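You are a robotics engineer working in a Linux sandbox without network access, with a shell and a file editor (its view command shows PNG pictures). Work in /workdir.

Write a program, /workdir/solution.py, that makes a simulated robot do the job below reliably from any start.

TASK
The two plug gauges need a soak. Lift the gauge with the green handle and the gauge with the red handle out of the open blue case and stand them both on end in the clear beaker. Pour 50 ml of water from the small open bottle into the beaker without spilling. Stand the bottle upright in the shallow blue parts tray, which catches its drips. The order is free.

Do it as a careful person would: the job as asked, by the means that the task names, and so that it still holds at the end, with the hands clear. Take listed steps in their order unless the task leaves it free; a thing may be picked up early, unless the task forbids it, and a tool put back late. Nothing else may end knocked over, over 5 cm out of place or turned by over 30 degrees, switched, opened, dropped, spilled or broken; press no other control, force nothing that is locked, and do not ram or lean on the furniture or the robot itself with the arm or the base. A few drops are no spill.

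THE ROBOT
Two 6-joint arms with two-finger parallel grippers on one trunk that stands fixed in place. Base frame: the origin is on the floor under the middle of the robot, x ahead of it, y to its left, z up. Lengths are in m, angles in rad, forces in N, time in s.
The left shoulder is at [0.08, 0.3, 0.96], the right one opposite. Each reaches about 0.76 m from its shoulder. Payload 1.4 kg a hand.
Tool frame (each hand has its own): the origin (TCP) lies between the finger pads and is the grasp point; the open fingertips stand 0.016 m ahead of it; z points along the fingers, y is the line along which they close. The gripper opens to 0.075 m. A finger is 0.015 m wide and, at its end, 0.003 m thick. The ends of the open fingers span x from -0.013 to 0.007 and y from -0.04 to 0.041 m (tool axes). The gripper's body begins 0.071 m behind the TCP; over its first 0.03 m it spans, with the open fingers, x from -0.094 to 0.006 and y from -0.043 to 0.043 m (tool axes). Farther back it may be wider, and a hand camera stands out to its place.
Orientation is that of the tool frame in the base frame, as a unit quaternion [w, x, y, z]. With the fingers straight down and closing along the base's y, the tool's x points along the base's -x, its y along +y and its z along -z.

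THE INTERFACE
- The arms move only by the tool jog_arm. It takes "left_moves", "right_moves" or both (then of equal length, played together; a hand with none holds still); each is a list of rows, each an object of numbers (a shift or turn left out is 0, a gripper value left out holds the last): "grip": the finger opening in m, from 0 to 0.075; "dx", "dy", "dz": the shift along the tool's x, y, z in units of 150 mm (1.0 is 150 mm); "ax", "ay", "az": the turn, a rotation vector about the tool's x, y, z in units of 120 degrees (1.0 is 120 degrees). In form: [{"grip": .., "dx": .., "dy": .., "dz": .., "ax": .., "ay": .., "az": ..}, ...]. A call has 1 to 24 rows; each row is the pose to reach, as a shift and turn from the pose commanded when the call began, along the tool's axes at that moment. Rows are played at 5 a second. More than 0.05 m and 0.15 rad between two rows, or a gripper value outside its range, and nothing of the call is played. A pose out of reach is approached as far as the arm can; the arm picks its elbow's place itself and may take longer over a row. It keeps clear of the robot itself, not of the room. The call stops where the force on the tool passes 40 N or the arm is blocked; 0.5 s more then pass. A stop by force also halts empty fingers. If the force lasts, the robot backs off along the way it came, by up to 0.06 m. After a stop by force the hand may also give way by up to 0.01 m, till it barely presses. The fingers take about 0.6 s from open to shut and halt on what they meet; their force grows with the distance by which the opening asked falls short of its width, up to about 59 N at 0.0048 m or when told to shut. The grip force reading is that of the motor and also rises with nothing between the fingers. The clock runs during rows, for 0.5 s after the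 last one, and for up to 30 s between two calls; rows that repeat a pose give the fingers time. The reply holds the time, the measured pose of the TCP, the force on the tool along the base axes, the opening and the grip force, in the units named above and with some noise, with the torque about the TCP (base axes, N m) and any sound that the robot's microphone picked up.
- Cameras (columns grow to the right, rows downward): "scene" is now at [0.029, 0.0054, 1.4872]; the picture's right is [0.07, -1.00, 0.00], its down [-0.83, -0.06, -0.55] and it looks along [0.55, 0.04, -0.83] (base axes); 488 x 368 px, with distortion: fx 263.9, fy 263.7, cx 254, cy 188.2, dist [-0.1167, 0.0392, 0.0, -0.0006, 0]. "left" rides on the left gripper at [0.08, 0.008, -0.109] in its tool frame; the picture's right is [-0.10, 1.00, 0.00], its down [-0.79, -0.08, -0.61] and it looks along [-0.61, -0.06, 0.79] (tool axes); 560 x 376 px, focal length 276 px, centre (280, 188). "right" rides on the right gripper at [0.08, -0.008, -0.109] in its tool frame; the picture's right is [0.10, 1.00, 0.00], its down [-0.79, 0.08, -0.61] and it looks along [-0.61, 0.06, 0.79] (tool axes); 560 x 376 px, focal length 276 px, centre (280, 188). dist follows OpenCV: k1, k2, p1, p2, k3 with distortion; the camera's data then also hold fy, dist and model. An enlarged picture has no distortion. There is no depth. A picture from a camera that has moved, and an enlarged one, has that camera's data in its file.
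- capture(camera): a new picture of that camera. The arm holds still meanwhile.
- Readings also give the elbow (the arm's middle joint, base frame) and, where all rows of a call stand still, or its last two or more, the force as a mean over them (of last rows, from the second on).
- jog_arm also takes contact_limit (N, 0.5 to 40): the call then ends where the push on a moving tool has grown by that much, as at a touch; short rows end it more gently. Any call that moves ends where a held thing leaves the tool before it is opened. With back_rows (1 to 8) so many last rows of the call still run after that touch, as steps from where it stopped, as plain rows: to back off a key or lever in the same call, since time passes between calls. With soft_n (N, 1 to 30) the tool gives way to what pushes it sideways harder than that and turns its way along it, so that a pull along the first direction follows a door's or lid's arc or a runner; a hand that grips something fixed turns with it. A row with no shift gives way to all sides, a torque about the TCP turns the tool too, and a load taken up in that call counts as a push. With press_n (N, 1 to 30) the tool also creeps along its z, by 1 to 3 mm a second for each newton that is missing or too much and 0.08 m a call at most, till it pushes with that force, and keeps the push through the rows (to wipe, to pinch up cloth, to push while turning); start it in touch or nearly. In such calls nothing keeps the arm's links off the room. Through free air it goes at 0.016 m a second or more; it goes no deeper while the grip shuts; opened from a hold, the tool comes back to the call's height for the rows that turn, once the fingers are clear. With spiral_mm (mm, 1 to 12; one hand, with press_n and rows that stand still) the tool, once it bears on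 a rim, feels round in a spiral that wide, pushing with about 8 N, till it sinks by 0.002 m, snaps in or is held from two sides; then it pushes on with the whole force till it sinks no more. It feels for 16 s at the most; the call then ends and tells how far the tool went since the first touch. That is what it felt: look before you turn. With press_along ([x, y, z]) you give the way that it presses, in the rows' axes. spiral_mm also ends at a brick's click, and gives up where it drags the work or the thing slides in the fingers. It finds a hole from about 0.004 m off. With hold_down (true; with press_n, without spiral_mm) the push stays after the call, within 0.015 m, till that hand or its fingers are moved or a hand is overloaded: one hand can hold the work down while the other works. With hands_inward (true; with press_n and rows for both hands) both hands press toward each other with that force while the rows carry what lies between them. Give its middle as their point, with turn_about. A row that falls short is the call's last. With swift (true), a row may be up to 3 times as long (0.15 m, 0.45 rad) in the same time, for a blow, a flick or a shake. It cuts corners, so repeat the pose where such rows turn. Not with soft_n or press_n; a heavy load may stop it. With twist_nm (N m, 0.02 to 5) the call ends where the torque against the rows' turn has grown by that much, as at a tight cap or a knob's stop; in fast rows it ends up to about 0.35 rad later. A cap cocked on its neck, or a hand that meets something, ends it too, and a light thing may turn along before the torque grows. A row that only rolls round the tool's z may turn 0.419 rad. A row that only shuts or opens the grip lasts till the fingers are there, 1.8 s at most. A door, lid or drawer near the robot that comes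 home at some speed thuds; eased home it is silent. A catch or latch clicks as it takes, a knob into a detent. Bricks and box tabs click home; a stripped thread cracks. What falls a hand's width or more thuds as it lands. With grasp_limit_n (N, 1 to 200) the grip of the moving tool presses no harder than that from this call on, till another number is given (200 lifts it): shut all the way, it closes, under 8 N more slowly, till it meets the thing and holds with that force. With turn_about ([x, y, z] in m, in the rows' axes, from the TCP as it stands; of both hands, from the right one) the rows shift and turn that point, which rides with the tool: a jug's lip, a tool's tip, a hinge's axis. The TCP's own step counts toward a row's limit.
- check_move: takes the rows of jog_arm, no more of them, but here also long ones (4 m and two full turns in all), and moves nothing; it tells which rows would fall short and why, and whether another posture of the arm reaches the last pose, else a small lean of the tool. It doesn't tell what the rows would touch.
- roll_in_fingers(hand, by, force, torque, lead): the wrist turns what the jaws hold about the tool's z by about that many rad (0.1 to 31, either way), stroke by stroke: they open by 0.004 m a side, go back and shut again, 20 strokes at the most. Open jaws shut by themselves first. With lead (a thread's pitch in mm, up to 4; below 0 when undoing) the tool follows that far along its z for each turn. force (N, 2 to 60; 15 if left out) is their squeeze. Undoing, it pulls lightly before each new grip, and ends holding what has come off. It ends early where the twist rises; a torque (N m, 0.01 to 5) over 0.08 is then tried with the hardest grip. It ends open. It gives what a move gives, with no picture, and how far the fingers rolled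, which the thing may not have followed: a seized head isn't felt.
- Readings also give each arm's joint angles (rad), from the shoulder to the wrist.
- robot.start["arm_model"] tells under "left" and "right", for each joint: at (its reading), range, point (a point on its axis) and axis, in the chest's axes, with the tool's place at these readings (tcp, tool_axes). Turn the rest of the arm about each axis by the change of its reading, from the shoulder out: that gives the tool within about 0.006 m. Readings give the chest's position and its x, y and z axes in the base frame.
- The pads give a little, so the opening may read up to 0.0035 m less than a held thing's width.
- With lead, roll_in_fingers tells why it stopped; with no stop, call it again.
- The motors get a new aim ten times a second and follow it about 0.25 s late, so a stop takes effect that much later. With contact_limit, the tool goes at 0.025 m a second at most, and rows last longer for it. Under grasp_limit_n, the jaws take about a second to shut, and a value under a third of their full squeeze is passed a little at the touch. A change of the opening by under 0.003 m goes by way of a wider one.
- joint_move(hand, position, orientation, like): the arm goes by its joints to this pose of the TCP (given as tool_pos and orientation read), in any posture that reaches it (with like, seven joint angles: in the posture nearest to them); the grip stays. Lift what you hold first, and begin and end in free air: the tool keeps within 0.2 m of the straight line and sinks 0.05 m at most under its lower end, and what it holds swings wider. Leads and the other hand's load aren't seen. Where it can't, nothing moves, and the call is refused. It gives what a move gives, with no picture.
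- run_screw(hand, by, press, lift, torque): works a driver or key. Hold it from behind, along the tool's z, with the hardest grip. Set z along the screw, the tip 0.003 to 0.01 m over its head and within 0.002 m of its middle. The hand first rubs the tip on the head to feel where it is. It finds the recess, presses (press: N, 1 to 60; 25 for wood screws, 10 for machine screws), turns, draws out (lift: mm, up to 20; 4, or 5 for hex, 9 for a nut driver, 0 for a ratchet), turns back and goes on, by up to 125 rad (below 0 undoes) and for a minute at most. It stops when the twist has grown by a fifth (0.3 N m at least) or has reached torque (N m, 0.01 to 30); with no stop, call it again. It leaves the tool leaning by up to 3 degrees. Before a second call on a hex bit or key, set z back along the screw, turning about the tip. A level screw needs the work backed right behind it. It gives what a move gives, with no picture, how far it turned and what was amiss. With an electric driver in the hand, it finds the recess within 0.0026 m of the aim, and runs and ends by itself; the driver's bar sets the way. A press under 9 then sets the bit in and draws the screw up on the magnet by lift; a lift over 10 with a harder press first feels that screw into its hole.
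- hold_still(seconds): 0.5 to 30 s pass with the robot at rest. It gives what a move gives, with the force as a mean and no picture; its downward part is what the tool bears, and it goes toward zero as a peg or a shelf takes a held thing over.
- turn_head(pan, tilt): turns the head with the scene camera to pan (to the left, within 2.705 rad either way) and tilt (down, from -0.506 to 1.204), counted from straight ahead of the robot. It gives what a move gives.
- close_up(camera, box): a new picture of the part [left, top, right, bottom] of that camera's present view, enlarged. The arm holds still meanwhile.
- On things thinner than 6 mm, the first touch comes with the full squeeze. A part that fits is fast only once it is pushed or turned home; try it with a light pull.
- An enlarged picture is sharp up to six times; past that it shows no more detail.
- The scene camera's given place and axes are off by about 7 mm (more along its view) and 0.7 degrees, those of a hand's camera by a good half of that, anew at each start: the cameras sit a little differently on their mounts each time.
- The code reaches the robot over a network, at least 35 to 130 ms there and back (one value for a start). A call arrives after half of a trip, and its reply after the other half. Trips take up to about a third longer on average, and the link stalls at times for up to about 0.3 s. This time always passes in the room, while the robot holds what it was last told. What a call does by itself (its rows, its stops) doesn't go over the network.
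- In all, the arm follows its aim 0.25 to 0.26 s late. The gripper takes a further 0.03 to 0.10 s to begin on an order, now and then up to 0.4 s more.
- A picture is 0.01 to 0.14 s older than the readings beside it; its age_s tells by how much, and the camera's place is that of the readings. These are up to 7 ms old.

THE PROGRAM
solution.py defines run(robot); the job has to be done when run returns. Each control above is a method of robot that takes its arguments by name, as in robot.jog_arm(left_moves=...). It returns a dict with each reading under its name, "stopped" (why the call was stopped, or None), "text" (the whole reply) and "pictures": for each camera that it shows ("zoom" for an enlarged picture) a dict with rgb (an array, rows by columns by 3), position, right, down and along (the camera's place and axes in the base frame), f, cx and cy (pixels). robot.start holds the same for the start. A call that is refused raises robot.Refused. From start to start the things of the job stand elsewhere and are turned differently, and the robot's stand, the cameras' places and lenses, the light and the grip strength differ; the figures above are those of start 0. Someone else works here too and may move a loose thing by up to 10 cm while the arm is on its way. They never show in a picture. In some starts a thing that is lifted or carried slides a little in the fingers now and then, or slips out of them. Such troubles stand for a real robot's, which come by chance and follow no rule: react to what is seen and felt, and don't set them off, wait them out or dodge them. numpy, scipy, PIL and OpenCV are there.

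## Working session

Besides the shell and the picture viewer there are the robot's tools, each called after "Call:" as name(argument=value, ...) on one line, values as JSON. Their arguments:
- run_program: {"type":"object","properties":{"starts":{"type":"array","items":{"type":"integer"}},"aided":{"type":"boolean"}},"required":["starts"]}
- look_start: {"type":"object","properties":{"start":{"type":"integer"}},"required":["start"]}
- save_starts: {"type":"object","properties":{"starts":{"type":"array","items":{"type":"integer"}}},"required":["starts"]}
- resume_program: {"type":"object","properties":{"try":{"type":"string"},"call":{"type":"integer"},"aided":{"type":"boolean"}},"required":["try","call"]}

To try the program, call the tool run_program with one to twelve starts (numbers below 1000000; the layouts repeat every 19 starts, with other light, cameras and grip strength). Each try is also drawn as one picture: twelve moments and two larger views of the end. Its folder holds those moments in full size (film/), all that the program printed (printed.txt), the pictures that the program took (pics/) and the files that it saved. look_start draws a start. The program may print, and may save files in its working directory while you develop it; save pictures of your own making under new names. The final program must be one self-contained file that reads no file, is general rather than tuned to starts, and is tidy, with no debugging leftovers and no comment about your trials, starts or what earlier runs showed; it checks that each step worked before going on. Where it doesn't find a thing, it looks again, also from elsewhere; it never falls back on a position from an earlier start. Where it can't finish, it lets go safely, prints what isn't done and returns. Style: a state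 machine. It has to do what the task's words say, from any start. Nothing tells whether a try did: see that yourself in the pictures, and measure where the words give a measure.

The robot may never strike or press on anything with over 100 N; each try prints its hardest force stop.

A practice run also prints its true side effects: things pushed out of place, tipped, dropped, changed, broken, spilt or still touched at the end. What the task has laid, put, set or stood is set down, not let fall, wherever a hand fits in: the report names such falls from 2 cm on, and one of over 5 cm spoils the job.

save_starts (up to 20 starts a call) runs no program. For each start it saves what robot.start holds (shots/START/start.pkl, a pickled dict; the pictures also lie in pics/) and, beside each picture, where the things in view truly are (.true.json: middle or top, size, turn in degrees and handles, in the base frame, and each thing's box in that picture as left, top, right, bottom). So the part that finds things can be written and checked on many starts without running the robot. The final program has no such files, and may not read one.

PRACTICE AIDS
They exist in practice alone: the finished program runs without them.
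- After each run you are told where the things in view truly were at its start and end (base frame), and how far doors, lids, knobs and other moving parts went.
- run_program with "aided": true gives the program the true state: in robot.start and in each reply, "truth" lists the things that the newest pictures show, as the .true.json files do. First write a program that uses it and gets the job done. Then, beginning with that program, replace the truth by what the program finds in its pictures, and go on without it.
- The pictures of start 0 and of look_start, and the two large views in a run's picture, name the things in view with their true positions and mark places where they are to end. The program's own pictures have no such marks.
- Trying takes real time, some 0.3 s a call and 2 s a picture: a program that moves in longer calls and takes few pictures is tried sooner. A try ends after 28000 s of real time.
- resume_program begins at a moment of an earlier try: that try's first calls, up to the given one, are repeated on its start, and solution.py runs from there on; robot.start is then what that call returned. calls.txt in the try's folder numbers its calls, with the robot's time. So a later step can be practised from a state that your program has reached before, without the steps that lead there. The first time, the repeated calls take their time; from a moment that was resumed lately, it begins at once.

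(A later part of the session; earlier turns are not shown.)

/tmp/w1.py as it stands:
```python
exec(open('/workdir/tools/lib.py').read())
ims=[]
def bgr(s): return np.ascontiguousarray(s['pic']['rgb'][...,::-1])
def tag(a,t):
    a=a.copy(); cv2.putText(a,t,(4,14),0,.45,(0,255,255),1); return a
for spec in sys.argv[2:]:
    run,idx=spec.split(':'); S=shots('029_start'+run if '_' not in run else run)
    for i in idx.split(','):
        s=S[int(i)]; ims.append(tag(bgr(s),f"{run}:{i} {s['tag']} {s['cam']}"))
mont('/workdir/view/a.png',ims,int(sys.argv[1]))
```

View /workdir/view/a.png

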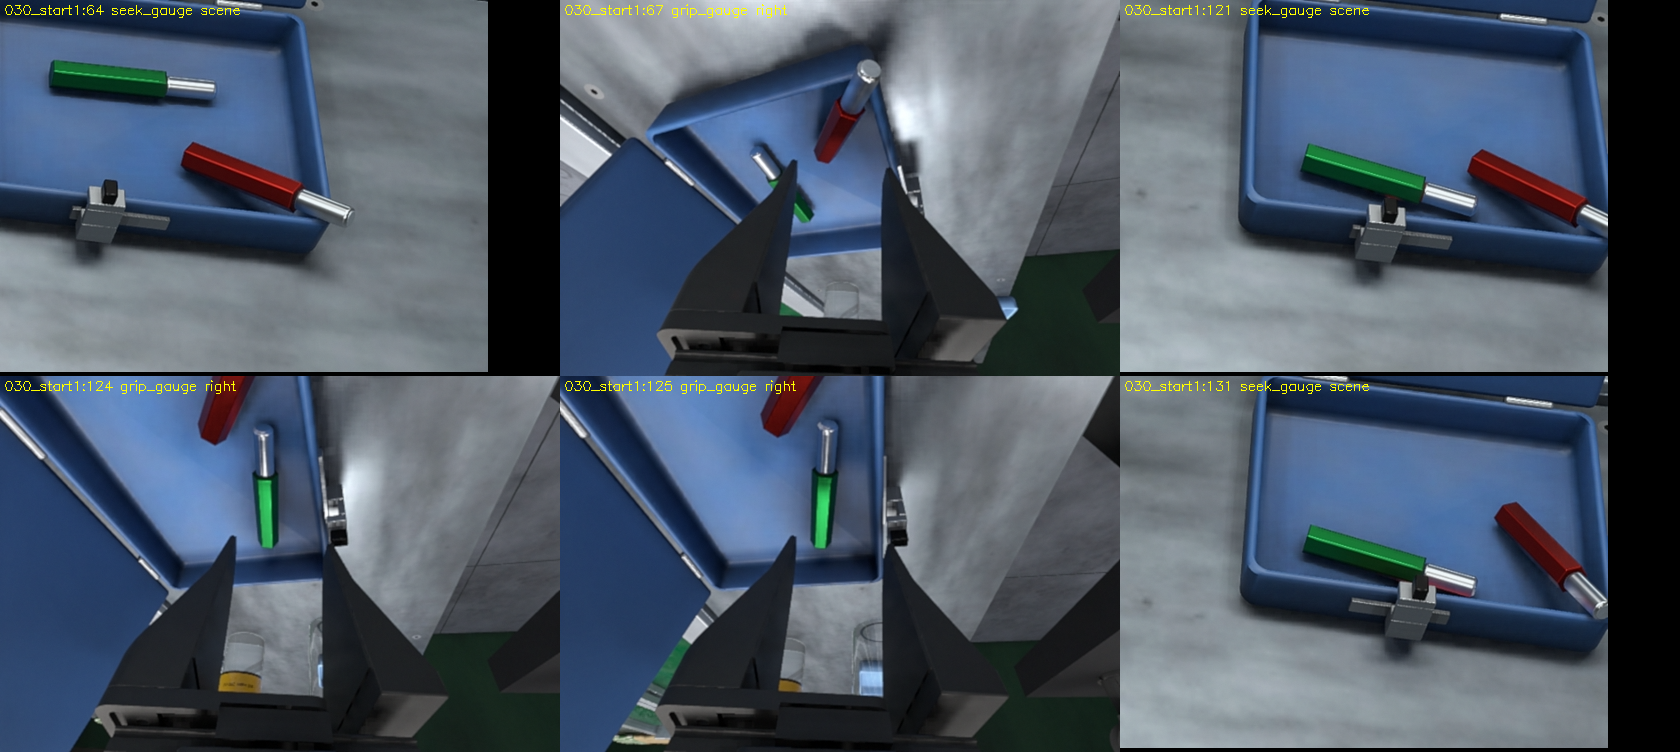

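```bash
cd /workdir && cat src/p4_plan.py
```

```text
# ------------------------------------------------------------------------------------------------------------- plans

BOTTLE = np.concatenate([circle(radius, z, 12) for radius, z in
                         [(BOTTLE_RADIUS, z) for z in np.linspace(0, 0.1, 9)] + [(0.019, 0.112), (0.014, 0.123), (0.012, 0.14)]])
GAUGE = np.array([(x, y, z) for x in np.linspace(0, GAUGE_LENGTH, 11) - HANDLE_LENGTH / 2
                  for y, z, _ in circle(HANDLE_RADIUS if x < HANDLE_LENGTH / 2 else STEEL_RADIUS, 0, 6)])
CARRY_Z, GAUGE_CARRY_Z, HOVER, GRIP_HEIGHT = BENCH_Z + 0.125, BENCH_Z + 0.072, 0.035, 0.083
BOTTLE_GAP, SEARCH_GAP, PICK_GAP, RELEASE_GAP = 0.047, 0.045, 0.029, 0.019
LEAST_BOTTLE_GAP, LEAST_GAP = 0.043, 0.008  # below these the fingers are off the bottle's body, and empty
DROPS = (0.009, 0.013, 0.016, 0.019)  # heights over the floor at which a gauge may be let go, if the fingers need room


class Layout:
    """Where the things stand on the bench; None for one that is not there."""

    def __init__(self):
        self.case = self.tray = self.bottle = self.beaker = None

    def obstacles(self, *without):
        found = Obstacles()
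        if "bench" not in without:
            found.add_box(standing((1.3, 0), z=BENCH_Z - 0.1), (2, 3, 0.2))
        edge = max([CONTROLS_Y] + [pose.p[1] + 0.08 for pose in vars(self).values() if pose is not None])
        found.add_box(standing((1.3, edge + 0.5)), (2, 1, 0.22))
        if self.case is not None:
            found.add_box(composed(self.case, CASE_LID), LID_SIZE)
            for middle, size in CASE_WALLS:
                found.add_box(composed(self.case, Pose(np.array(middle), np.eye(3))), size)
        if self.tray is not None and "tray" not in without:
            found.add_box(shifted(self.tray, TRAY_SIZE[2] / 2 * UP), TRAY_SIZE)
        if self.bottle is not None and "bottle" not in without:
            found.add_cylinder(self.bottle.p, BOTTLE_RADIUS, BOTTLE_HEIGHT)
        if self.beaker is not None and "beaker" not in without:
            found.add_cylinder(self.beaker.p, BEAKER_RADIUS + 0.002, BEAKER_HEIGHT)
        return found

    def marks(self):
        """For each thing, points round a part that shows it well, and by how many pixels it may shift unheeded."""
        parts = {"case": (corners(CASE_SIZE, CASE_BOX), 3), "tray": (TRAY, 2), "beaker": (circle(0.032), 0),
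                 "bottle": (np.r_[circle(0.028, 0.045), circle(0.028, 0.095)], 2)}
        return {name: (placed(parts[name][0], pose), parts[name][1]) for name, pose in vars(self).items() if pose is not None}

    def bottle_in_tray(self):
        room = np.array(TRAY_SIZE[:2]) / 2 - BOTTLE_RADIUS
        return self.bottle is not None and (np.abs(relative(self.bottle.p, self.tray)[:2]) < room).all()

    def support_z(self, point):
        """The height of what a thing at this place lies on."""
        for thing, size, floor in ((self.case, CASE_SIZE, CASE_FLOOR), (self.tray, TRAY_SIZE, TRAY_FLOOR)):
            if thing is not None and (np.abs(relative(point, thing)[:2]) < np.array(size[:2]) / 2).all():
                return BENCH_Z + floor
        return BENCH_Z


def least_room(obstacles, body, *poses):
    return obstacles.clearance(np.concatenate([placed(body, pose) for pose in poses]))


def best_reachable(arm, options, worth=0.01):
    """The best plan of options (score, poses, plan), where ample reach is `worth` so much; None if none is in reach."""
    best, best_score = None, -math.inf
    for score, poses, plan in sorted(options, key=lambda option: -option[0]):
        if score <= best_score:
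            break
        ease = arm.ease(*poses)
        if ease > 0.05 and score - worth * (1 - ease) > best_score:
            best, best_score = plan, score - worth * (1 - ease)
    return best


def sight_room(eye, target, points):
    """How far a body stays from a line of sight; negative if it is in the way."""
    across = (points - eye) @ turn_between(UP, target - eye)[:, :2]
    return -cv2.pointPolygonTest(cv2.convexHull(1000 * across.astype(np.float32)), (0, 0), True) / 1000


def plan_bottle_grip(arm, layout):
    """Poses to see the bottle from above, to see it from close by, and to grip it."""
    obstacles, body, options = layout.obstacles("bottle"), gripper_points(WIDE_OPEN), []
    for pitch, swing in itertools.product((20, 24, 28, 33, 38), range(-70, 71, 10)):
        heading = arm.bearing(layout.bottle.p) + swing
        R, back = pointing(heading, pitch), -level(heading)
        grip = Pose(layout.bottle.p + GRIP_HEIGHT * UP - 0.002 * R[:, 2], R)
        near = shifted(grip, 0.06 * back + 0.012 * UP)
        high = Pose(grip.p + 0.11 * back + 0.12 * UP, pointing(heading, pitch + 22))
        room = least_room(obstacles, body, near, shifted(grip, 0.03 * back), grip)
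        if room > 0.004:
            score = min(room, 0.022) - 1e-4 * abs(swing) - 9e-4 * pitch
            options.append((score, (high, near, grip, shifted(grip, 0.14 * UP)), (high, near, grip)))
    return best_reachable(arm, options)


def upright_axes(axis, heading):
    """Tool axes along a heading in which a direction of the tool frame points up."""
    R = pointing(heading, 30)
    return turn_between(R @ axis, UP) @ R


def bottle_at(held, foot, heading):
    R = upright_axes(held.R[:, 2], heading)
    return Pose(foot - R @ held.p, R)


def plan_bottle_stand(arm, layout, held, place, eye):
    """The heading to set the bottle down with, so that the hand hides little of the place."""
    obstacles, body, options = layout.obstacles(), gripper_points(WIDE_OPEN), []
    for heading in arm.bearing(place) + np.arange(-70, 71, 10):
        down = bottle_at(held, place, heading)
        high, away = shifted(down, (CARRY_Z - place[2]) * UP), shifted(down, 0.02 * UP - 0.055 * level(heading))
        room = least_room(obstacles, body, down, away)
        if room > 0.002:
            score = min(room, 0.02) + 0.1 * min(sight_room(eye, place, placed(body, high)), 0.06) - 2e-5 * abs(heading + 20)
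            options.append((score, (high, down, away), heading))
    return best_reachable(arm, options)


class PourPath:
    """Tool poses that tip the bottle toward a heading while its lip comes over the beaker."""

    TILTS = np.array([0, 20, 40, 55, 70, 80, 90, 105])
    BACKS = np.array([0.09, 0.066, 0.04, 0.02, 0.006, 0.006, 0.006, 0.006])

    def __init__(self, held, beaker, toward, skew):
        self.held, self.beaker, self.toward, self.skew = held, beaker, toward, skew
        self.body = np.r_[gripper_points(BOTTLE_GAP), placed(BOTTLE, held)]
        self.lifts = []
        for tilt in self.TILTS:
            points = placed(self.body, self.at(tilt, 0)) - beaker.p
            over = np.hypot(*points[:, :2].T) < BEAKER_RADIUS + (0.014 if tilt > 55 else 0.028)
            clear = BEAKER_HEIGHT - points[over, 2].min(initial=1) + (0.012 if tilt > 55 else 0.025)
            self.lifts.append(max(clear, (CARRY_Z - BENCH_Z + BOTTLE_HEIGHT - BEAKER_HEIGHT) * (1 - tilt / 90)))

    def at(self, tilt, lift=None):
        lift = np.interp(tilt, self.TILTS, self.lifts) if lift is None else lift
        upright, way = upright_axes(self.held.R[:, 2], self.toward + self.skew), level(self.toward)
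        lip = placed(BOTTLE_HEIGHT * UP, self.held) + MOUTH_RADIUS * way @ upright
        R = turn_about(level(self.toward + 90), tilt) @ upright
        return Pose(self.beaker.p + (BEAKER_HEIGHT + lift) * UP - np.interp(tilt, self.TILTS, self.BACKS) * way - R @ lip, R)

    def holding(self, held):
        return PourPath(held, self.beaker, self.toward, self.skew)

    def stream_room(self):
        """How far the fingers stay from the falling water."""
        pose = self.at(90)
        lip = placed(BOTTLE_HEIGHT * UP, composed(pose, self.held)) - MOUTH_RADIUS * UP
        points = placed(gripper_points(BOTTLE_GAP), pose)
        below = points[points[:, 2] < lip[2] + 0.002]
        return min((sight_room(top, top - UP, below) for top in (lip, lip + 0.02 * level(self.toward)) if len(below)), default=1)

    def between(self, first, last):
        return [self.at(tilt) for tilt in np.linspace(first, last, 2 + int(abs(last - first) / 4))[1:]]


def plan_pour(arm, layout, held, eye):
    """A way to pour that keeps clear of things and lets the head camera see the beaker's foot."""
    obstacles, options = layout.obstacles("beaker"), []
    for toward, skew in itertools.product(range(-150, -69, 5), (30, 38, 45, 53, 60, 70)):
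        path = PourPath(held, layout.beaker, toward, skew)
        poses = [path.at(tilt) for tilt in (0, 20, 40, 55, 80, 97)]
        room, q = least_room(obstacles, path.body, *poses), arm.kinematics.solve(path.at(90))
        if room > 0.01 and q is not None:
            parts = arm.limbs(q) + [placed(path.body, pose) for pose in poses[-2:]]
            sight = min(sight_room(eye, layout.beaker.p + 0.025 * level(0), part) for part in parts)
            score = min(room, 0.03) + 2 * min(sight, 0.015) + 3 * min(path.stream_room(), 0.02)
            options.append((score - 0.3 * np.interp(90, path.TILTS, path.lifts), poses, path))
    return best_reachable(arm, options, 0.025)


# How a lying gauge is gripped: where along it, with which arguments of `over_gauge`, and how far beside its middle.
Style = namedtuple("Style", "place slant lean side offset", defaults=[0])
# The way in: the height from which the hand has its last look, and the gap with which it then goes down.
Pick = namedtuple("Pick", "style hover gap")


def over_gauge(heading, slant, lean, side):
    """Tool axes for a lying gauge: the fingers slant toward its steel end, and side 1 has the camera at that end."""
    along = level(heading)
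    R = pointing(heading, 90 - slant) @ turn_about(UP, 180 * (side > 0))
    return turn_about(along, lean) @ R


def gauge_grip(layout, gauge, style):
    """The pose in which the fingertips rest on the support beside a lying gauge."""
    place, slant, lean, side, offset = style
    R = over_gauge(heading_of(gauge.R[:, 0]), slant, lean, side)
    point = placed([place, offset, 0], gauge)
    return Pose(standing(point, z=layout.support_z(point)).p - R @ [FINGER[0, 1], 0, FINGER[0, 0]], R)


def end_styles(slant):
    return [Style(0.0025 - HANDLE_LENGTH / 2, slant, lean, 1) for lean in (0, -8, 8, -15, 15)]


MIDDLE_STYLES = [Style(*s) for s in itertools.product((0.005, 0.02, -0.012), (0, -12, 12), (0, -9, 9, -18, 18), (1, -1))]
# Gaps and offsets, the roomiest first. With the largest offsets a finger lands on the gauge and rakes it from a wall.
STRADDLES = [(PICK_GAP, 0), (0.023, 0), (PICK_GAP, 0.004), (PICK_GAP, -0.004), (0.019, 0)]
RAKES = [(PICK_GAP, side * offset) for offset in (0.007, 0.01, 0.013) for side in (1, -1)]


def plan_pick(arm, layout, gauge, styles, neighbour=None, least=0.004, wariness=0.0):
    """The way to a lying gauge that is likeliest to work, of those that leave the fingers `least` room from other things."""
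    obstacles, options = layout.obstacles("bench"), []
    if neighbour is not None:
        obstacles.add_box(Pose(placed(GAUGE.mean(axis=0), neighbour), neighbour.R), np.ptp(GAUGE, axis=0))
    bodies, tips = {gap: gripper_points(gap, 9) for gap, _ in STRADDLES}, gripper_points(SEARCH_GAP, 9)
    tips = tips[tips[:, 2] > -0.01]
    for style in styles:
        ways = []
        for gap, offset in STRADDLES + RAKES * (least < 0):
            grip, play = gauge_grip(layout, gauge, style._replace(offset=offset)), gap / 2 - HANDLE_RADIUS - abs(offset)
            hover = HOVER + 0.018 * (least_room(obstacles, tips, shifted(grip, HOVER * UP)) < 0.006)
            room = min(least_room(obstacles, tips, shifted(grip, hover * UP)),
                       least_room(obstacles, bodies[gap], shifted(grip, 2 * max(-play, 0) * UP)))
            odds = ndtr((room - wariness) / 0.002) * (0.4 + 0.6 * ndtr(play / 0.002))
            score = 0.02 * odds + 0.3 * min(room, 0.012) + 0.3 * min(room, play)
            score -= 1.5e-4 * abs(style.lean) + 7e-5 * abs(style.slant) + 0.1 * (hover - min(style.place, 0))
            if room > least:
                ways.append((score, (shifted(grip, hover * UP), grip), Pick(style._replace(offset=offset), hover, gap)))
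            if room > 0.008:
                break
        options += sorted(ways, key=lambda way: way[0])[-1:]
    return best_reachable(arm, options)


def plan_turning_places(arm, layout, view, slant):
    """Poses on plain, free bench in which a gauge can be gripped by the end of its handle.

    The best come first: midway between the bench's edges, and far enough from the lid for the hand to turn.
    """
    shade = view.shade(1.0)
    rough = np.hypot(*np.gradient(shade))
    light = np.median(view.sample(shade, circle(0.06) + layout.beaker.p))
    obstacles, spots, places = layout.obstacles("bench"), [], []
    for x, y in itertools.product(np.arange(0.36, 0.65, 0.02), np.arange(-0.48, 0.0, 0.02)):
        patch = np.concatenate([circle(radius, BENCH_Z, 24) for radius in (0.01, 0.025, 0.04, 0.055)]) + [x, y, 0]
        plain = np.sort(view.sample(rough, patch))[-4] < 0.07 and view.sample(shade, patch).min() > light - 0.7
        if plain and view.shows(patch).all() and obstacles.clearance(patch + 0.01 * UP) > 0.02:
            spots.append((x, y))
    for x, y in spots:
        cramped = max(0.15 - obstacles.clearance(np.array([[x, y, BENCH_Z + 0.14]])), 0)
        cost = abs(x - np.median(spots, axis=0)[0]) + 0.4 * abs(y + 0.28) + 3 * cramped
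        places += [(cost + 1e-3 * heading, standing((x, y), heading, BENCH_Z + 0.007)) for heading in (70, 85, 100)]
    for _, gauge in sorted(places, key=lambda place: place[0]):
        if plan_pick(arm, layout, gauge, end_styles(slant)[:1]):
            yield gauge


def plan_gauge_lay(arm, layout, view, held, next_slant):
    """The tool pose that lays the held gauge on the best turning place within reach."""
    slant, side = math.degrees(math.asin(held.R[2, 0])), held.R[0, 0]
    obstacles, body = layout.obstacles("bench"), gripper_points(PICK_GAP)
    for place in plan_turning_places(arm, layout, view, next_slant):
        options = []
        for lean in (0, -8, 8, -16):
            R = over_gauge(heading_of(place.R[:, 0]), slant, lean, side)
            down = Pose(place.p - R @ held.p, R)
            poses = Pose(standing(down.p, z=GAUGE_CARRY_Z).p, R), down
            if least_room(obstacles, body, *poses) > 0.03:
                options.append((-5e-4 * abs(lean), poses, down))
        down = best_reachable(arm, options)
        if down is not None:
            return down
    return None


def plan_above(arm, layout, pose):
    """A reachable pose higher up from which the arm can go straight to a pose."""
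    obstacles, body, options = layout.obstacles(), gripper_points(SEARCH_GAP), []
    for lift, tip in itertools.product((0.1, 0.07, 0.04), (0, 10, 20, 30)):
        high = Pose(pose.p + lift * UP, turn_about(level(arm.bearing(pose.p) - 90), tip) @ pose.R)
        if least_room(obstacles, body, high) > 0.015:
            options.append((lift - 0.002 * tip, (high, pose), high))
    return best_reachable(arm, options) or pose


def room_in_beaker(points):
    """The least distance from the wall, for sets of points that are meant to be in or over the beaker."""
    inside = BEAKER_BORE - np.hypot(points[..., 0], points[..., 1])
    return np.maximum(inside, 0.8 * (points[..., 2] - BEAKER_HEIGHT)).min(axis=-1)


def room_from_gauge(gauge, points):
    x, y, z = np.moveaxis(relative(points, gauge), -1, 0)
    across = np.hypot(y, z) - np.where(x < HANDLE_LENGTH / 2, HANDLE_RADIUS, STEEL_RADIUS)
    return depth_out(np.stack([across, -HANDLE_LENGTH / 2 - x], axis=-1)).min(axis=-1)


def foot_at(held, place, R):
    """The tool pose that brings the held gauge's steel end to a place."""
    return Pose(place - R @ placed(GAUGE_FOOT, held), R)


def plan_watch(arm, layout, eye, tried):
    """A pose, away from those tried, from which a free hand sees the beaker's mouth and does not hide it from the head."""
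    mouth, obstacles, body, options = layout.beaker.p + BEAKER_HEIGHT * UP, layout.obstacles(), gripper_points(WIDE_OPEN), []
    for swing, pitch, steeper in itertools.product(range(40, 81, 8), (18, 24, 31), (16, 24, 32)):
        heading = heading_of(mouth - eye) - swing
        camera, R = mouth - 0.37 * pointing(heading, pitch)[:, 2], pointing(heading, pitch + steeper)
        pose = Pose(camera - R @ HAND_CAMERA, R)
        q = arm.kinematics.solve(pose)
        if q is not None and least_room(obstacles, body, pose) > 0.04:
            sights = [sight_room(eye, mouth + 0.04 * UP, part) for part in (*arm.limbs(q), placed(body, pose))]
            sights.append(0.03 + sight_room(camera, mouth, placed(BOTTLE, layout.bottle)))
            score = min(*sights, 0.055) + 1e-3 * min(swing, 66) + 5e-4 * pitch + 4e-4 * steeper
            options.append((score - 0.012 * sum(np.linalg.norm(pose.p - place) < 0.035 for place in tried), [pose], pose))
    return best_reachable(arm, options)


# Tool poses with the gauge over the beaker, with its steel inside, and on the rest of its way down.
Stand = namedtuple("Stand", "score high middle way_down")


def plan_gauge_stand(arm, layout, held, standing_gauges, eye, reserve):
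    """How to lower the held gauge upright into the beaker, in the head's sight and with reach in reserve.

    The first gauge goes to the far side, which leaves room for the second.
    """
    beaker, obstacles, body, options = layout.beaker.p, layout.obstacles("beaker"), gripper_points(RELEASE_GAP), []
    inner = np.r_[body[(body[:, 2] > -0.04) & (body[:, 0] > -0.012)], placed(GAUGE, held)] - placed(GAUGE_FOOT, held)
    spots = np.array(list(itertools.product(np.arange(-0.014, 0.021, 0.002), np.arange(-0.015, 0.016, 0.003), DROPS)))
    bearing, palm = arm.bearing(beaker), body[(body[:, 2] < -0.045) & (body[:, 0] < 0.01)]
    for swing, lean in itertools.product((0, 12, 25, 40), (0, 3, -3, -6, -10)):
        heading = max(bearing - 10, heading_of(beaker - eye) + 30) + swing
        R, flatter, half_flatter = (turn_about(level(heading + 90), lean - less) @ upright_axes(-held.R[:, 0], heading)
                                    for less in (0, 12, 5))
        feet = spots @ turn_about(UP, heading).T + BEAKER_FLOOR * UP
        points = feet[:, None] + np.r_[inner @ R.T, circle(STEEL_RADIUS, -0.008, 6)]
        room = np.min([room_in_beaker(points), *(room_from_gauge(other, beaker + points) for other in standing_gauges)], axis=0)
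        scores = np.interp(room, (-0.03, 0.004, 0.0075, 0.03), (-0.06, 0.008, 0.0115, 0.014))
        scores -= np.interp(spots[:, 2], DROPS, (0, 0.001, 0.003, 0.0065)) + np.interp(abs(lean), (0, 3, 10), (0, 0.0015, 0.009))
        scores -= 0 if standing_gauges else 0.5 * np.hypot(spots[:, 0] - 0.016, spots[:, 1])
        best = np.argmax(scores)
        spot = beaker + feet[best]
        down = foot_at(held, spot, R)
        around = least_room(obstacles, body, down)
        if room[best] < 0.001 or around < 0.004:
            continue
        way_down = [shifted(down, height * UP) for height in (0.024, 0.012, 0)]
        for cost, over, within in ((0, R, R), (0.0002, flatter, R), (0.0005, flatter, half_flatter)):
            high, middle = (foot_at(held, standing(spot, z=BENCH_Z + BEAKER_HEIGHT + height).p, axes)
                            for height, axes in ((0.028, over), (-0.022, within)))
            sight = sight_room(eye, placed(GAUGE_JOINT, composed(middle, held)), placed(palm, middle))
            score = scores[best] + 0.4 * min(around, 0.016) - 2e-5 * abs(swing - 12) - cost
            score += np.interp(sight, (-0.01, 0, 0.006), (-0.012, -0.0015, 0))
            score += 0.0015 * (abs(heading - heading_of(arm.goal.R[:, 2])) < 5)
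            reached = [shifted(pose, reserve * level(bearing)) for pose in (way_down[0], middle, high)]
            options.append((score, reached, Stand(score, high, middle, way_down)))
    return best_reachable(arm, options, 0.003)


def plan_slant(arm, layout, standing_gauges, eye):
    """The slant of the fingers to a gauge with which it is best stood in the beaker."""
    def score(slant):
        gauge = standing((0, 0), z=BENCH_Z + 0.007)
        held = seen_from(gauge_grip(Layout(), gauge, end_styles(slant)[0]), gauge)
        plan = plan_gauge_stand(arm, layout, held, standing_gauges, eye, 0.012)
        return -1 if plan is None else plan.score
    return max((22, 26, 30, 34), key=score)
```

```bash
cd /workdir && for s in 3 6 7 15 16; do echo "== $s"; grep -E "DROP|PICKED|SETBACK|plan_pick|fit_near_gauge None|fit_lying_gauge" runs/030_start$s/log.txt | awk '/fit_lying_gauge/{if(n++>0)next} !/fit_lying_gauge/{n=0} {print}' | cut -c1-130 | grep -B2 -A1 SETBACK | grep -v "^--"; done
```

```text
== 3
[22 64s] plan_pick (0.02, 0, 0, 1, 0) (np.float64(0.035), 0.029)
[24 80s] fit_near_gauge None None
[24 80s] SETBACK the gauge is not where it was
[30 86s] fit_lying_gauge [ 0.5438 -0.2943] 14 0.91 est-true [7.8 5.7 0.5]
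[71 244s] fit_lying_gauge [ 0.4184 -0.0824] 89 0.58 est-true [ -3.6 -12.4  -0. ]
[72 244s] plan_pick (0.005, 12, 0, -1, -0.013) (np.float64(0.053000000000000005), 0.029)
[74 276s] SETBACK the fingers missed the gauge's handle
[80 285s] fit_lying_gauge [ 0.4281 -0.0823] 89 0.89 est-true [ -3.9 -12.3  -0. ]
== 6
[31 115s] fit_lying_gauge [ 0.4799 -0.1914] 106 0.72 est-true [  9.9   7.6 -13. ]
[32 115s] plan_pick (0.02, 0, 0, 1, 0.007) (np.float64(0.035), 0.029)
[36 153s] SETBACK the fingers missed the gauge's handle
[42 162s] fit_lying_gauge [ 0.4855 -0.1918] 105 0.70 est-true [ 10.5   8.2 -13. ]
[43 162s] plan_pick (0.02, 0, 0, 1, 0.01) (np.float64(0.035), 0.029)
[47 197s] SETBACK the fingers missed the gauge's handle
[53 206s] fit_lying_gauge [ 0.4952 -0.191 ] 105 0.71 est-true [ 10.2   8.  -13. ]
[98 376s] plan_pick (0.005, 12, 0, -1, 0) (np.float64(0.035), 0.029)
[100 391s] fit_near_gauge None None
[100 391s] SETBACK the gauge is not where it was
[106 399s] fit_lying_gauge [ 0.4188 -0.291 ] 42 0.91 est-true [-6.2 -8.   0.5]
== 7
[33 109s] plan_pick (0.02, -12, 0, 1, 0.004) (np.float64(0.035), 0.029)
[35 132s] fit_near_gauge None None
[35 132s] SETBACK the gauge is not where it was
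[41 141s] fit_lying_gauge [ 0.4928 -0.1833] 92 0.67 est-true [ 20.8  10.7 -12. ]
[42 141s] plan_pick (0.02, -12, 0, 1, 0.004) (np.float64(0.035), 0.029)
[44 162s] fit_near_gauge None None
[44 162s] SETBACK the gauge is not where it was
[50 171s] fit_lying_gauge [ 0.4921 -0.1829] 90 0.66 est-true [ 21.1  11.1 -12. ]
[74 264s] plan_pick (-0.012, 12, 0, -1, 0) (np.float64(0.035), 0.029)
[77 288s] fit_near_gauge None None
[77 288s] SETBACK the gauge is not where it was
[83 295s] fit_lying_gauge [ 0.5162 -0.1678] 20 0.76 est-true [ 27.2   0.2 -13. ]
[84 295s] plan_pick (0.005, -12, 0, 1, 0) (np.float64(0.035), 0.029)
[87 318s] fit_near_gauge None None
[87 318s] SETBACK the gauge is not where it was
[93 325s] fit_lying_gauge [ 0.5158 -0.1678] 20 0.76 est-true [ 26.8   0.2 -13. ]
[115 416s] fit_lying_gauge [ 0.5008 -0.4344] 76 0.94 est-true [  5.8 -12.4   0.5]
[116 416s] plan_pick (-0.0245, 34, -15, 1, 0) (np.float64(0.035), 0.029)
[119 444s] SETBACK the right arm stopped short: stopped in row 3 (right hand): the held thing left the tool; the commanded pose is
[125 449s] fit_lying_gauge [ 0.5051 -0.4384] 73 0.91 est-true [  5.1 -12.4   0.5]
[138 494s] fit_lying_gauge [ 0.4871 -0.3387] 68 0.94 est-true [  5.1 -10.7   0.5]
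[139 494s] plan_pick (-0.0245, 34, 0, 1, 0) (np.float64(0.035), 0.029)
[142 521s] SETBACK the right arm stopped short: stopped in row 4 (right hand): the held thing left the tool; the commanded pose is
[148 528s] fit_lying_gauge [ 0.4718 -0.3373] 59 0.90 est-true [  2.8 -10.3   0.5]
== 15
== 16
[56 199s] plan_pick (0.02, -12, 9, -1, -0.004) (np.float64(0.035), 0.029)
[58 217s] fit_near_gauge None None
[58 217s] SETBACK the gauge is not where it was
[64 223s] fit_lying_gauge [ 0.5978 -0.2975] 61 0.62 est-true [ 39.8 -12.5 -27.5]
[65 223s] plan_pick (0.02, -12, 9, -1, -0.004) (np.float64(0.035), 0.029)
[67 239s] fit_near_gauge None None
[67 239s] SETBACK the gauge is not where it was
[73 245s] fit_lying_gauge [ 0.5978 -0.2974] 61 0.62 est-true [ 39.8 -12.4 -27.5]
[74 245s] plan_pick (0.02, -12, 9, -1, -0.004) (np.float64(0.035), 0.029)
[76 264s] fit_near_gauge None None
[76 264s] SETBACK the gauge is not where it was
[82 270s] fit_lying_gauge [ 0.5978 -0.2975] 61 0.62 est-true [ 39.8 -12.5 -27.5]
[83 270s] plan_pick (0.02, -12, 18, -1, 0) (np.float64(0.053000000000000005), 0.029)
[85 287s] fit_near_gauge None None
[85 287s] SETBACK the gauge is not where it was
[91 294s] fit_lying_gauge [ 0.5638 -0.1937] 101 1.00 est-true [ 6.8  7.3 -0. ]
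```

```bash
cd /workdir && sed -n 1,75p src/p1_core.py
```

```text
"""Soak two plug gauges: pour 50 ml into the beaker, stand the bottle in the tray, stand the gauges in the beaker.

The left hand works the bottle and the right hand the gauges. The head camera finds things roughly and reads the
water level; each hand's own camera guides that hand, because the arms are soft and their readings are a little off.
Lengths are in m; angles are in rad, except headings, pitches and slants, which are in degrees.
"""
import itertools
import math
from collections import Counter, namedtuple

import cv2
import numpy as np
from scipy import ndimage
from scipy.optimize import least_squares
from scipy.spatial.transform import Rotation
from scipy.special import ndtr

# Sizes of the workplace and its things.
BENCH_Z = 0.88
BEAKER_RADIUS, BEAKER_BORE, BEAKER_HEIGHT, BEAKER_FLOOR = 0.036, 0.033, 0.095, 0.003
BOTTLE_RADIUS, BOTTLE_HEIGHT, MOUTH_RADIUS = 0.0245, 0.14, 0.011
TRAY_SIZE, TRAY_FLOOR = (0.15, 0.11, 0.018), 0.004
CASE_SIZE, CASE_FLOOR, LID_OPEN = (0.13, 0.164, 0.028), 0.0035, 105
LID_SIZE, LABEL_SPAN = (0.012, 0.164, 0.132), (0.051, 0.090)
FOOT_RING, RIM = (0.0219, 0.0265, 0.001), (0.0337, 0.0354, 0.094)  # inner radius, outer radius, height
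SPOUT_LENGTH, SPOUT_ARC = 0.0035, 29
CASE_WALLS = [((x, 0, 0.014), (0.005, 0.164, 0.028)) for x in (-0.0625, 0.0625)] + [((-0.072, 0.02, 0.023), (0.02, 0.02, 0.046))]
CASE_WALLS += [((0, y, 0.014), (0.13, 0.005, 0.028)) for y in (-0.0795, 0.0795)]
WATER_INDEX = 1.333
WORK_AREA, GAUGE_AREA = ((0.28, 0.74), (-0.5, 0.55)), ((0.28, 0.74), (-0.8, 0.55))
CONTROLS_Y = 0.49  # the belt's controls stand on the bench somewhere left of this
GAUGE_LENGTH, HANDLE_LENGTH, HANDLE_FLATS, HANDLE_RADIUS, STEEL_RADIUS = 0.08, 0.054, 0.013, 0.0072, 0.005

# The gripper in its tool frame: rows of (z, x of the finger's slanted edge, finger thickness).
FINGER = np.array([(0.016, -0.003, 0.003), (0.004, -0.014, 0.005), (-0.0085, -0.0255, 0.007), (-0.029, -0.046, 0.012),
                   (-0.041, -0.060, 0.016), (-0.047, -0.077, 0.018), (-0.053, -0.094, 0.020), (-0.095, -0.094, 0.022)])
FINGER_BACK, TIP_ROUNDING = 0.0065, 0.0045
HAND_CAMERA = np.array([0.08, 0.0, -0.109])
WIDE_OPEN = 0.075
UP = np.array([0.0, 0.0, 1.0])


class Setback(Exception):
    """A step did not work out."""


# ---------------------------------------------------------------------------------------------------------- geometry

Pose = namedtuple("Pose", "p R")
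NO_ERROR = Pose(np.zeros(3), np.eye(3))


def unit(v):
    return np.asarray(v, float) / np.linalg.norm(v)


def turn(vector):
    return cv2.Rodrigues(np.asarray(vector, float))[0]


def turn_vector(matrix):
    return Rotation.from_matrix(matrix).as_rotvec()


def turn_about(axis, degrees):
    return turn(unit(axis) * math.radians(degrees))


def turn_between(a, b):
    """The least rotation that takes direction a to direction b."""
    axis = np.cross(unit(a), unit(b))
    return turn(axis / max(np.linalg.norm(axis), 1e-9) * math.atan2(np.linalg.norm(axis), unit(a) @ unit(b)))


def level(degrees):
```

```bash
cd /workdir && python /tmp/w1.py 3 030_start3:23 030_start6:30,33,35,99 030_start7:34,76 030_start16:63,57
```

```text
(no output)
```

View /workdir/view/a.png

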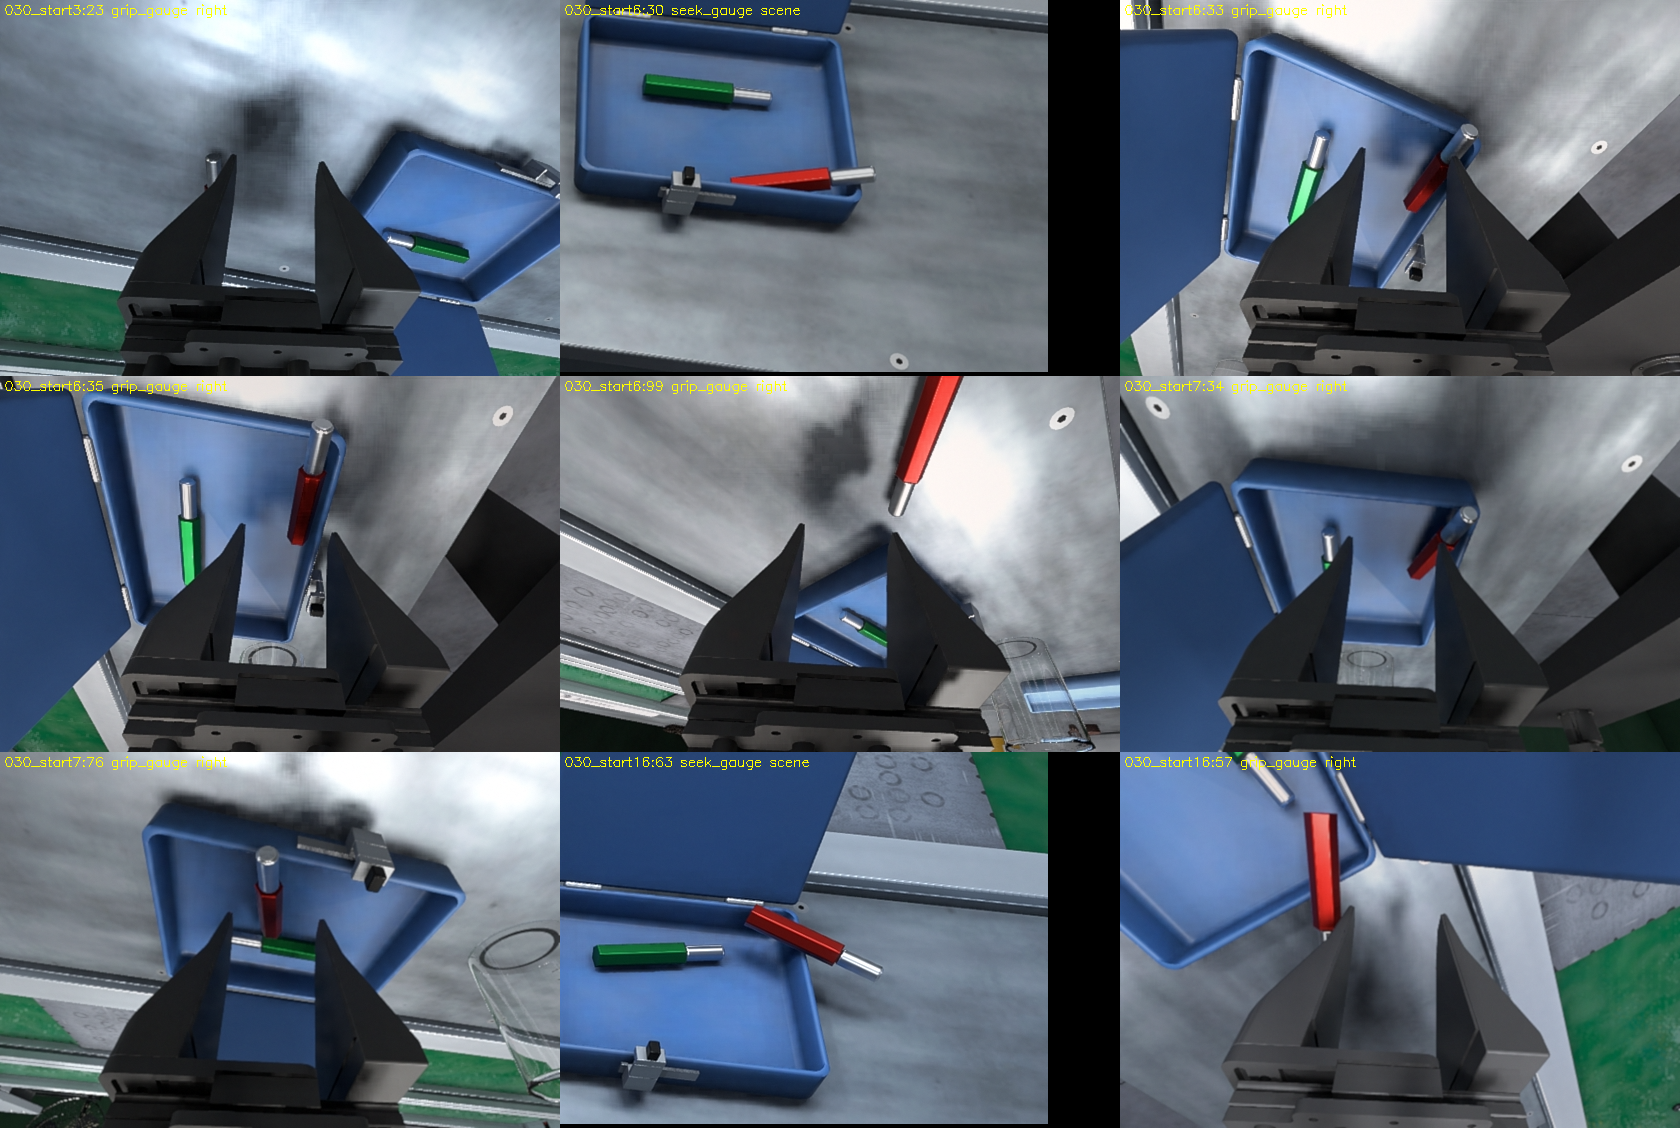

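```bash
cd /workdir && cat src/p2_view.py
```

```text
# ------------------------------------------------------------------------------------------------------------ seeing

# Hue and its half width in degrees, and the least saturation.
COLOURS = {"label": (38, 13, 0.4), "faint label": (38, 15, 0.2), "red": (-5, 22, 0.27), "green": (143, 32, 0.27),
           "case": (216, 20, 0.3)}


def white_balanced(rgb):
    pixels = rgb[::4, ::4].reshape(-1, 3)
    most = pixels.max(axis=1)
    grey = pixels[(most > 60) & (most < 235) & (pixels.min(axis=1) > 0.7 * most)]
    return rgb if len(grey) < 300 else rgb / np.median(grey / grey.mean(axis=1, keepdims=True), axis=0)


class View:
    """One picture with the pose and the lens of its camera."""

    def __init__(self, picture):
        self.rgb = white_balanced(np.asarray(picture["rgb"], np.float32))
        self.size = np.array(self.rgb.shape[1::-1])
        axes = np.column_stack([picture["right"], picture["down"], picture["along"]])
        self.pose = Pose(np.array(picture["position"]), Rotation.from_matrix(axes).as_matrix())
        self.focal = np.array([picture["f"], picture.get("fy", picture["f"])], float)
        self.centre = np.array([picture["cx"], picture["cy"]]) - 0.5
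        self.dist = np.array(picture.get("dist", np.zeros(5)), float)

    def bend(self, flat):
        k1, k2, p1, p2, k3 = self.dist
        x, y = flat[..., 0], flat[..., 1]
        r2 = x * x + y * y
        scale = 1 + r2 * (k1 + r2 * (k2 + r2 * k3))
        return np.stack([x * scale + 2 * p1 * x * y + p2 * (r2 + 2 * x * x),
                         y * scale + 2 * p2 * x * y + p1 * (r2 + 2 * y * y)], axis=-1)

    def project(self, points):
        local = relative(points, self.pose)
        return self.bend(local[..., :2] / np.maximum(local[..., 2:], 1e-3)) * self.focal + self.centre

    def rays(self, pixels):
        """The directions of pixels, scaled to a depth of one."""
        bent = flat = (np.asarray(pixels, float) - self.centre) / self.focal
        for _ in range(8):
            flat = flat + bent - self.bend(flat)
        return np.concatenate([flat, np.ones_like(flat[..., :1])], axis=-1) @ self.pose.R.T

    def at_height(self, pixels, z):
        rays = self.rays(pixels)
        return self.pose.p + rays * (z - self.pose.p[2]) / rays[..., 2:]

    def shows(self, points, margin=0):
        pixels = self.project(points)
        return ((pixels >= margin) & (pixels <= self.size - 1 - margin)).all(axis=-1)

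    def pixel_size(self, point):
        return relative(point, self.pose)[2] / self.focal[0]

    def sample(self, image, points):
        return ndimage.map_coordinates(image, np.moveaxis(self.project(points)[..., ::-1], -1, 0), order=1, mode="nearest")

    def box_round(self, points):
        """The box for a close-up that shows all the points."""
        pixels = self.project(points)
        low, high = pixels.min(axis=0), pixels.max(axis=0)
        half = self.size / 2 * np.clip(((high - low) / self.size).max(), 1 / 6, 1)
        middle = np.clip((low + high) / 2, half, self.size - half)
        return [int(v) for v in (*(middle - half), *(middle + half))]

    def mask(self, *bodies):
        """The pixels that convex bodies cover."""
        mask = np.zeros(self.rgb.shape[:2], np.uint8)
        for points in bodies:
            ahead = np.linalg.norm(points - self.pose.p, axis=1) < 2 * relative(points, self.pose)[:, 2]
            if ahead.any():
                cv2.fillConvexPoly(mask, cv2.convexHull(np.rint(self.project(points[ahead])).astype(np.int32)), 1)
        return mask > 0

    def shade(self, blur=0.7):
        """The logarithm of the brightness, so that differences are contrasts."""
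        return cv2.GaussianBlur(np.log(self.rgb.mean(axis=2) + 8), (0, 0), blur)

    def dark_lines(self, widest):
        """The contrast of dark lines that are at most so many pixels wide."""
        width = 2 * int(widest / 2) + 3
        return np.minimum(cv2.morphologyEx(self.shade(0.5), cv2.MORPH_BLACKHAT, np.ones((width, width))), 0.3)

    def paint(self, colour):
        """How surely each pixel has one of the job's colours, from 0 to 1."""
        hue, sat, value = cv2.split(cv2.cvtColor(cv2.GaussianBlur(self.rgb, (0, 0), 0.6), cv2.COLOR_RGB2HSV))
        middle, width, least = COLOURS[colour]
        off = np.abs((hue - middle + 180) % 360 - 180)
        return np.clip(np.minimum.reduce([(width - off) / 12, (sat - least) / 0.2, (value - 22) / 16]) + 0.5, 0, 1)


class Camera:
    """The head's camera, or that of an arm's hand."""

    def __init__(self, link, name, arm=None):
        self.link, self.name, self.arm = link, name, arm
        self.misfit = np.zeros(3)
        self.wide = None

    def view(self, picture):
        view = View(picture)
        if self.arm is not None:
            view.pose = composed(self.arm.pose, shifted(seen_from(self.arm.read_pose, view.pose), self.misfit))
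        return view

    def look(self):
        self.wide = self.view(self.link.call("capture", camera=self.name)["pictures"][self.name])
        return self.wide

    def close_up(self, points):
        """An enlarged picture of some points; the camera must not have moved since its last look."""
        return self.view(self.link.call("close_up", camera=self.name, box=self.wide.box_round(points))["pictures"]["zoom"])


def likeness(before, now, region, hidden, play):
    """How alike the edges in a region of two views are, shifted by up to `play` pixels; 1 if too few of them show."""
    old, new = (np.dstack(np.gradient(view.shade())) for view in (before, now))
    seen = region & ~hidden
    if (old[seen] ** 2).sum() < 0.25 * (old[region] ** 2).sum() or not seen.any():
        return 1.0
    return max(unit(old[seen].ravel()) @ unit(np.roll(new, shift, (0, 1))[seen].ravel())
               for shift in itertools.product(range(-play, play + 1), repeat=2))


Fit = namedtuple("Fit", "pose share")


def blobs(mask, close=1):
    """The pixels of each patch of a mask, largest first."""
    labels, count = ndimage.label(cv2.morphologyEx(mask.astype(np.uint8), cv2.MORPH_CLOSE, np.ones((close, close))))
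    patches = ndimage.value_indices(labels, ignore_value=0).values()
    return sorted((np.column_stack(p[::-1]).astype(np.float32) for p in patches if len(p[0]) > 12), key=len, reverse=True)


def traced(view, pose, loop, count=80):
    """Evenly spread points of a model's closed loop, with their outward normals in the picture."""
    loop = np.r_[loop, loop[:1]]
    pixels = view.project(placed(loop, pose))
    sides = np.diff(pixels, axis=0)
    run = np.r_[0, np.cumsum(np.linalg.norm(sides, axis=1))]
    marks = (np.arange(count) + 0.5) / count * run[-1]
    normals = sides[np.searchsorted(run, marks) - 1] @ [[0, -1], [1, 0]]
    normals *= math.copysign(1, cv2.contourArea(pixels.astype(np.float32), oriented=True))
    points = np.column_stack([np.interp(marks, run, c) for c in loop.T])
    return np.c_[points, normals / np.linalg.norm(normals, axis=1, keepdims=True)]


def silhouette(*parts):
    """The outline of convex parts."""
    def outline(view, pose):
        hulls = [cv2.convexHull(view.project(placed(part, pose)).astype(np.float32), returnPoints=False) for part in parts]
        return np.concatenate([traced(view, pose, part[hull.ravel()]) for part, hull in zip(parts, hulls)])
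    return outline


def tamed(misses):
    """Misses with the large ones made small, so that they can't rule a fit."""
    return np.sign(misses) * np.sqrt(np.log1p(misses ** 2))


def fit_outline(view, image, outline, pose, spread, reaches, least=0.25):
    """Move a model from `pose` till its outline lies where the image falls off by at least `least`.

    `spread` is how far it may shift along and turn about its own axes, `reaches` are the search widths in pixels, and
    the result's share is the part of the outline that was met.
    """
    spread, change, share = np.array(spread, float), np.zeros(6), 0.0

    def moved(c):
        return Pose(pose.p + pose.R @ (c * spread)[:3], pose.R @ turn((c * spread)[3:]))

    for reach in reaches:
        points, normals = np.hsplit(outline(view, moved(change)), [3])
        pixels = view.project(placed(points, moved(change)))
        steps = np.arange(-reach - 3, reach + 3.1, 0.25)
        strips = pixels[:, None] + normals[:, None] * steps[:, None]
        values = ndimage.map_coordinates(image, [strips[..., 1], strips[..., 0]], order=1, mode="nearest")
        fall = -14 * ndimage.gaussian_filter1d(values, 4, axis=1, order=1, mode="nearest")
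        fall[:, np.abs(steps) > reach] = 0
        best = np.argmax(fall * (1 - 0.4 * np.abs(steps) / reach), axis=1)
        peak = np.maximum(fall - 0.6 * fall[np.arange(len(best)), best, None], 0) * (np.abs(steps - steps[best, None]) < 2.5)
        offset = peak @ steps / np.maximum(peak.sum(axis=1), 1e-9)
        met = (fall.max(axis=1) > least) & view.shows(placed(points, moved(change)), 2)
        if met.sum() < 10:
            return Fit(moved(change), 0.0)
        edges, scale = pixels + normals * offset[:, None], max(reach / 4, 0.5)

        def misses(c):
            return ((view.project(placed(points[met], moved(c))) - edges[met]) * normals[met]).sum(axis=1)

        change = least_squares(lambda c: np.r_[tamed(misses(c) / scale), c], change, max_nfev=15).x
        share = (np.abs(misses(change)) < 2 * scale).sum() / len(points)
    return Fit(moved(change), share)
```

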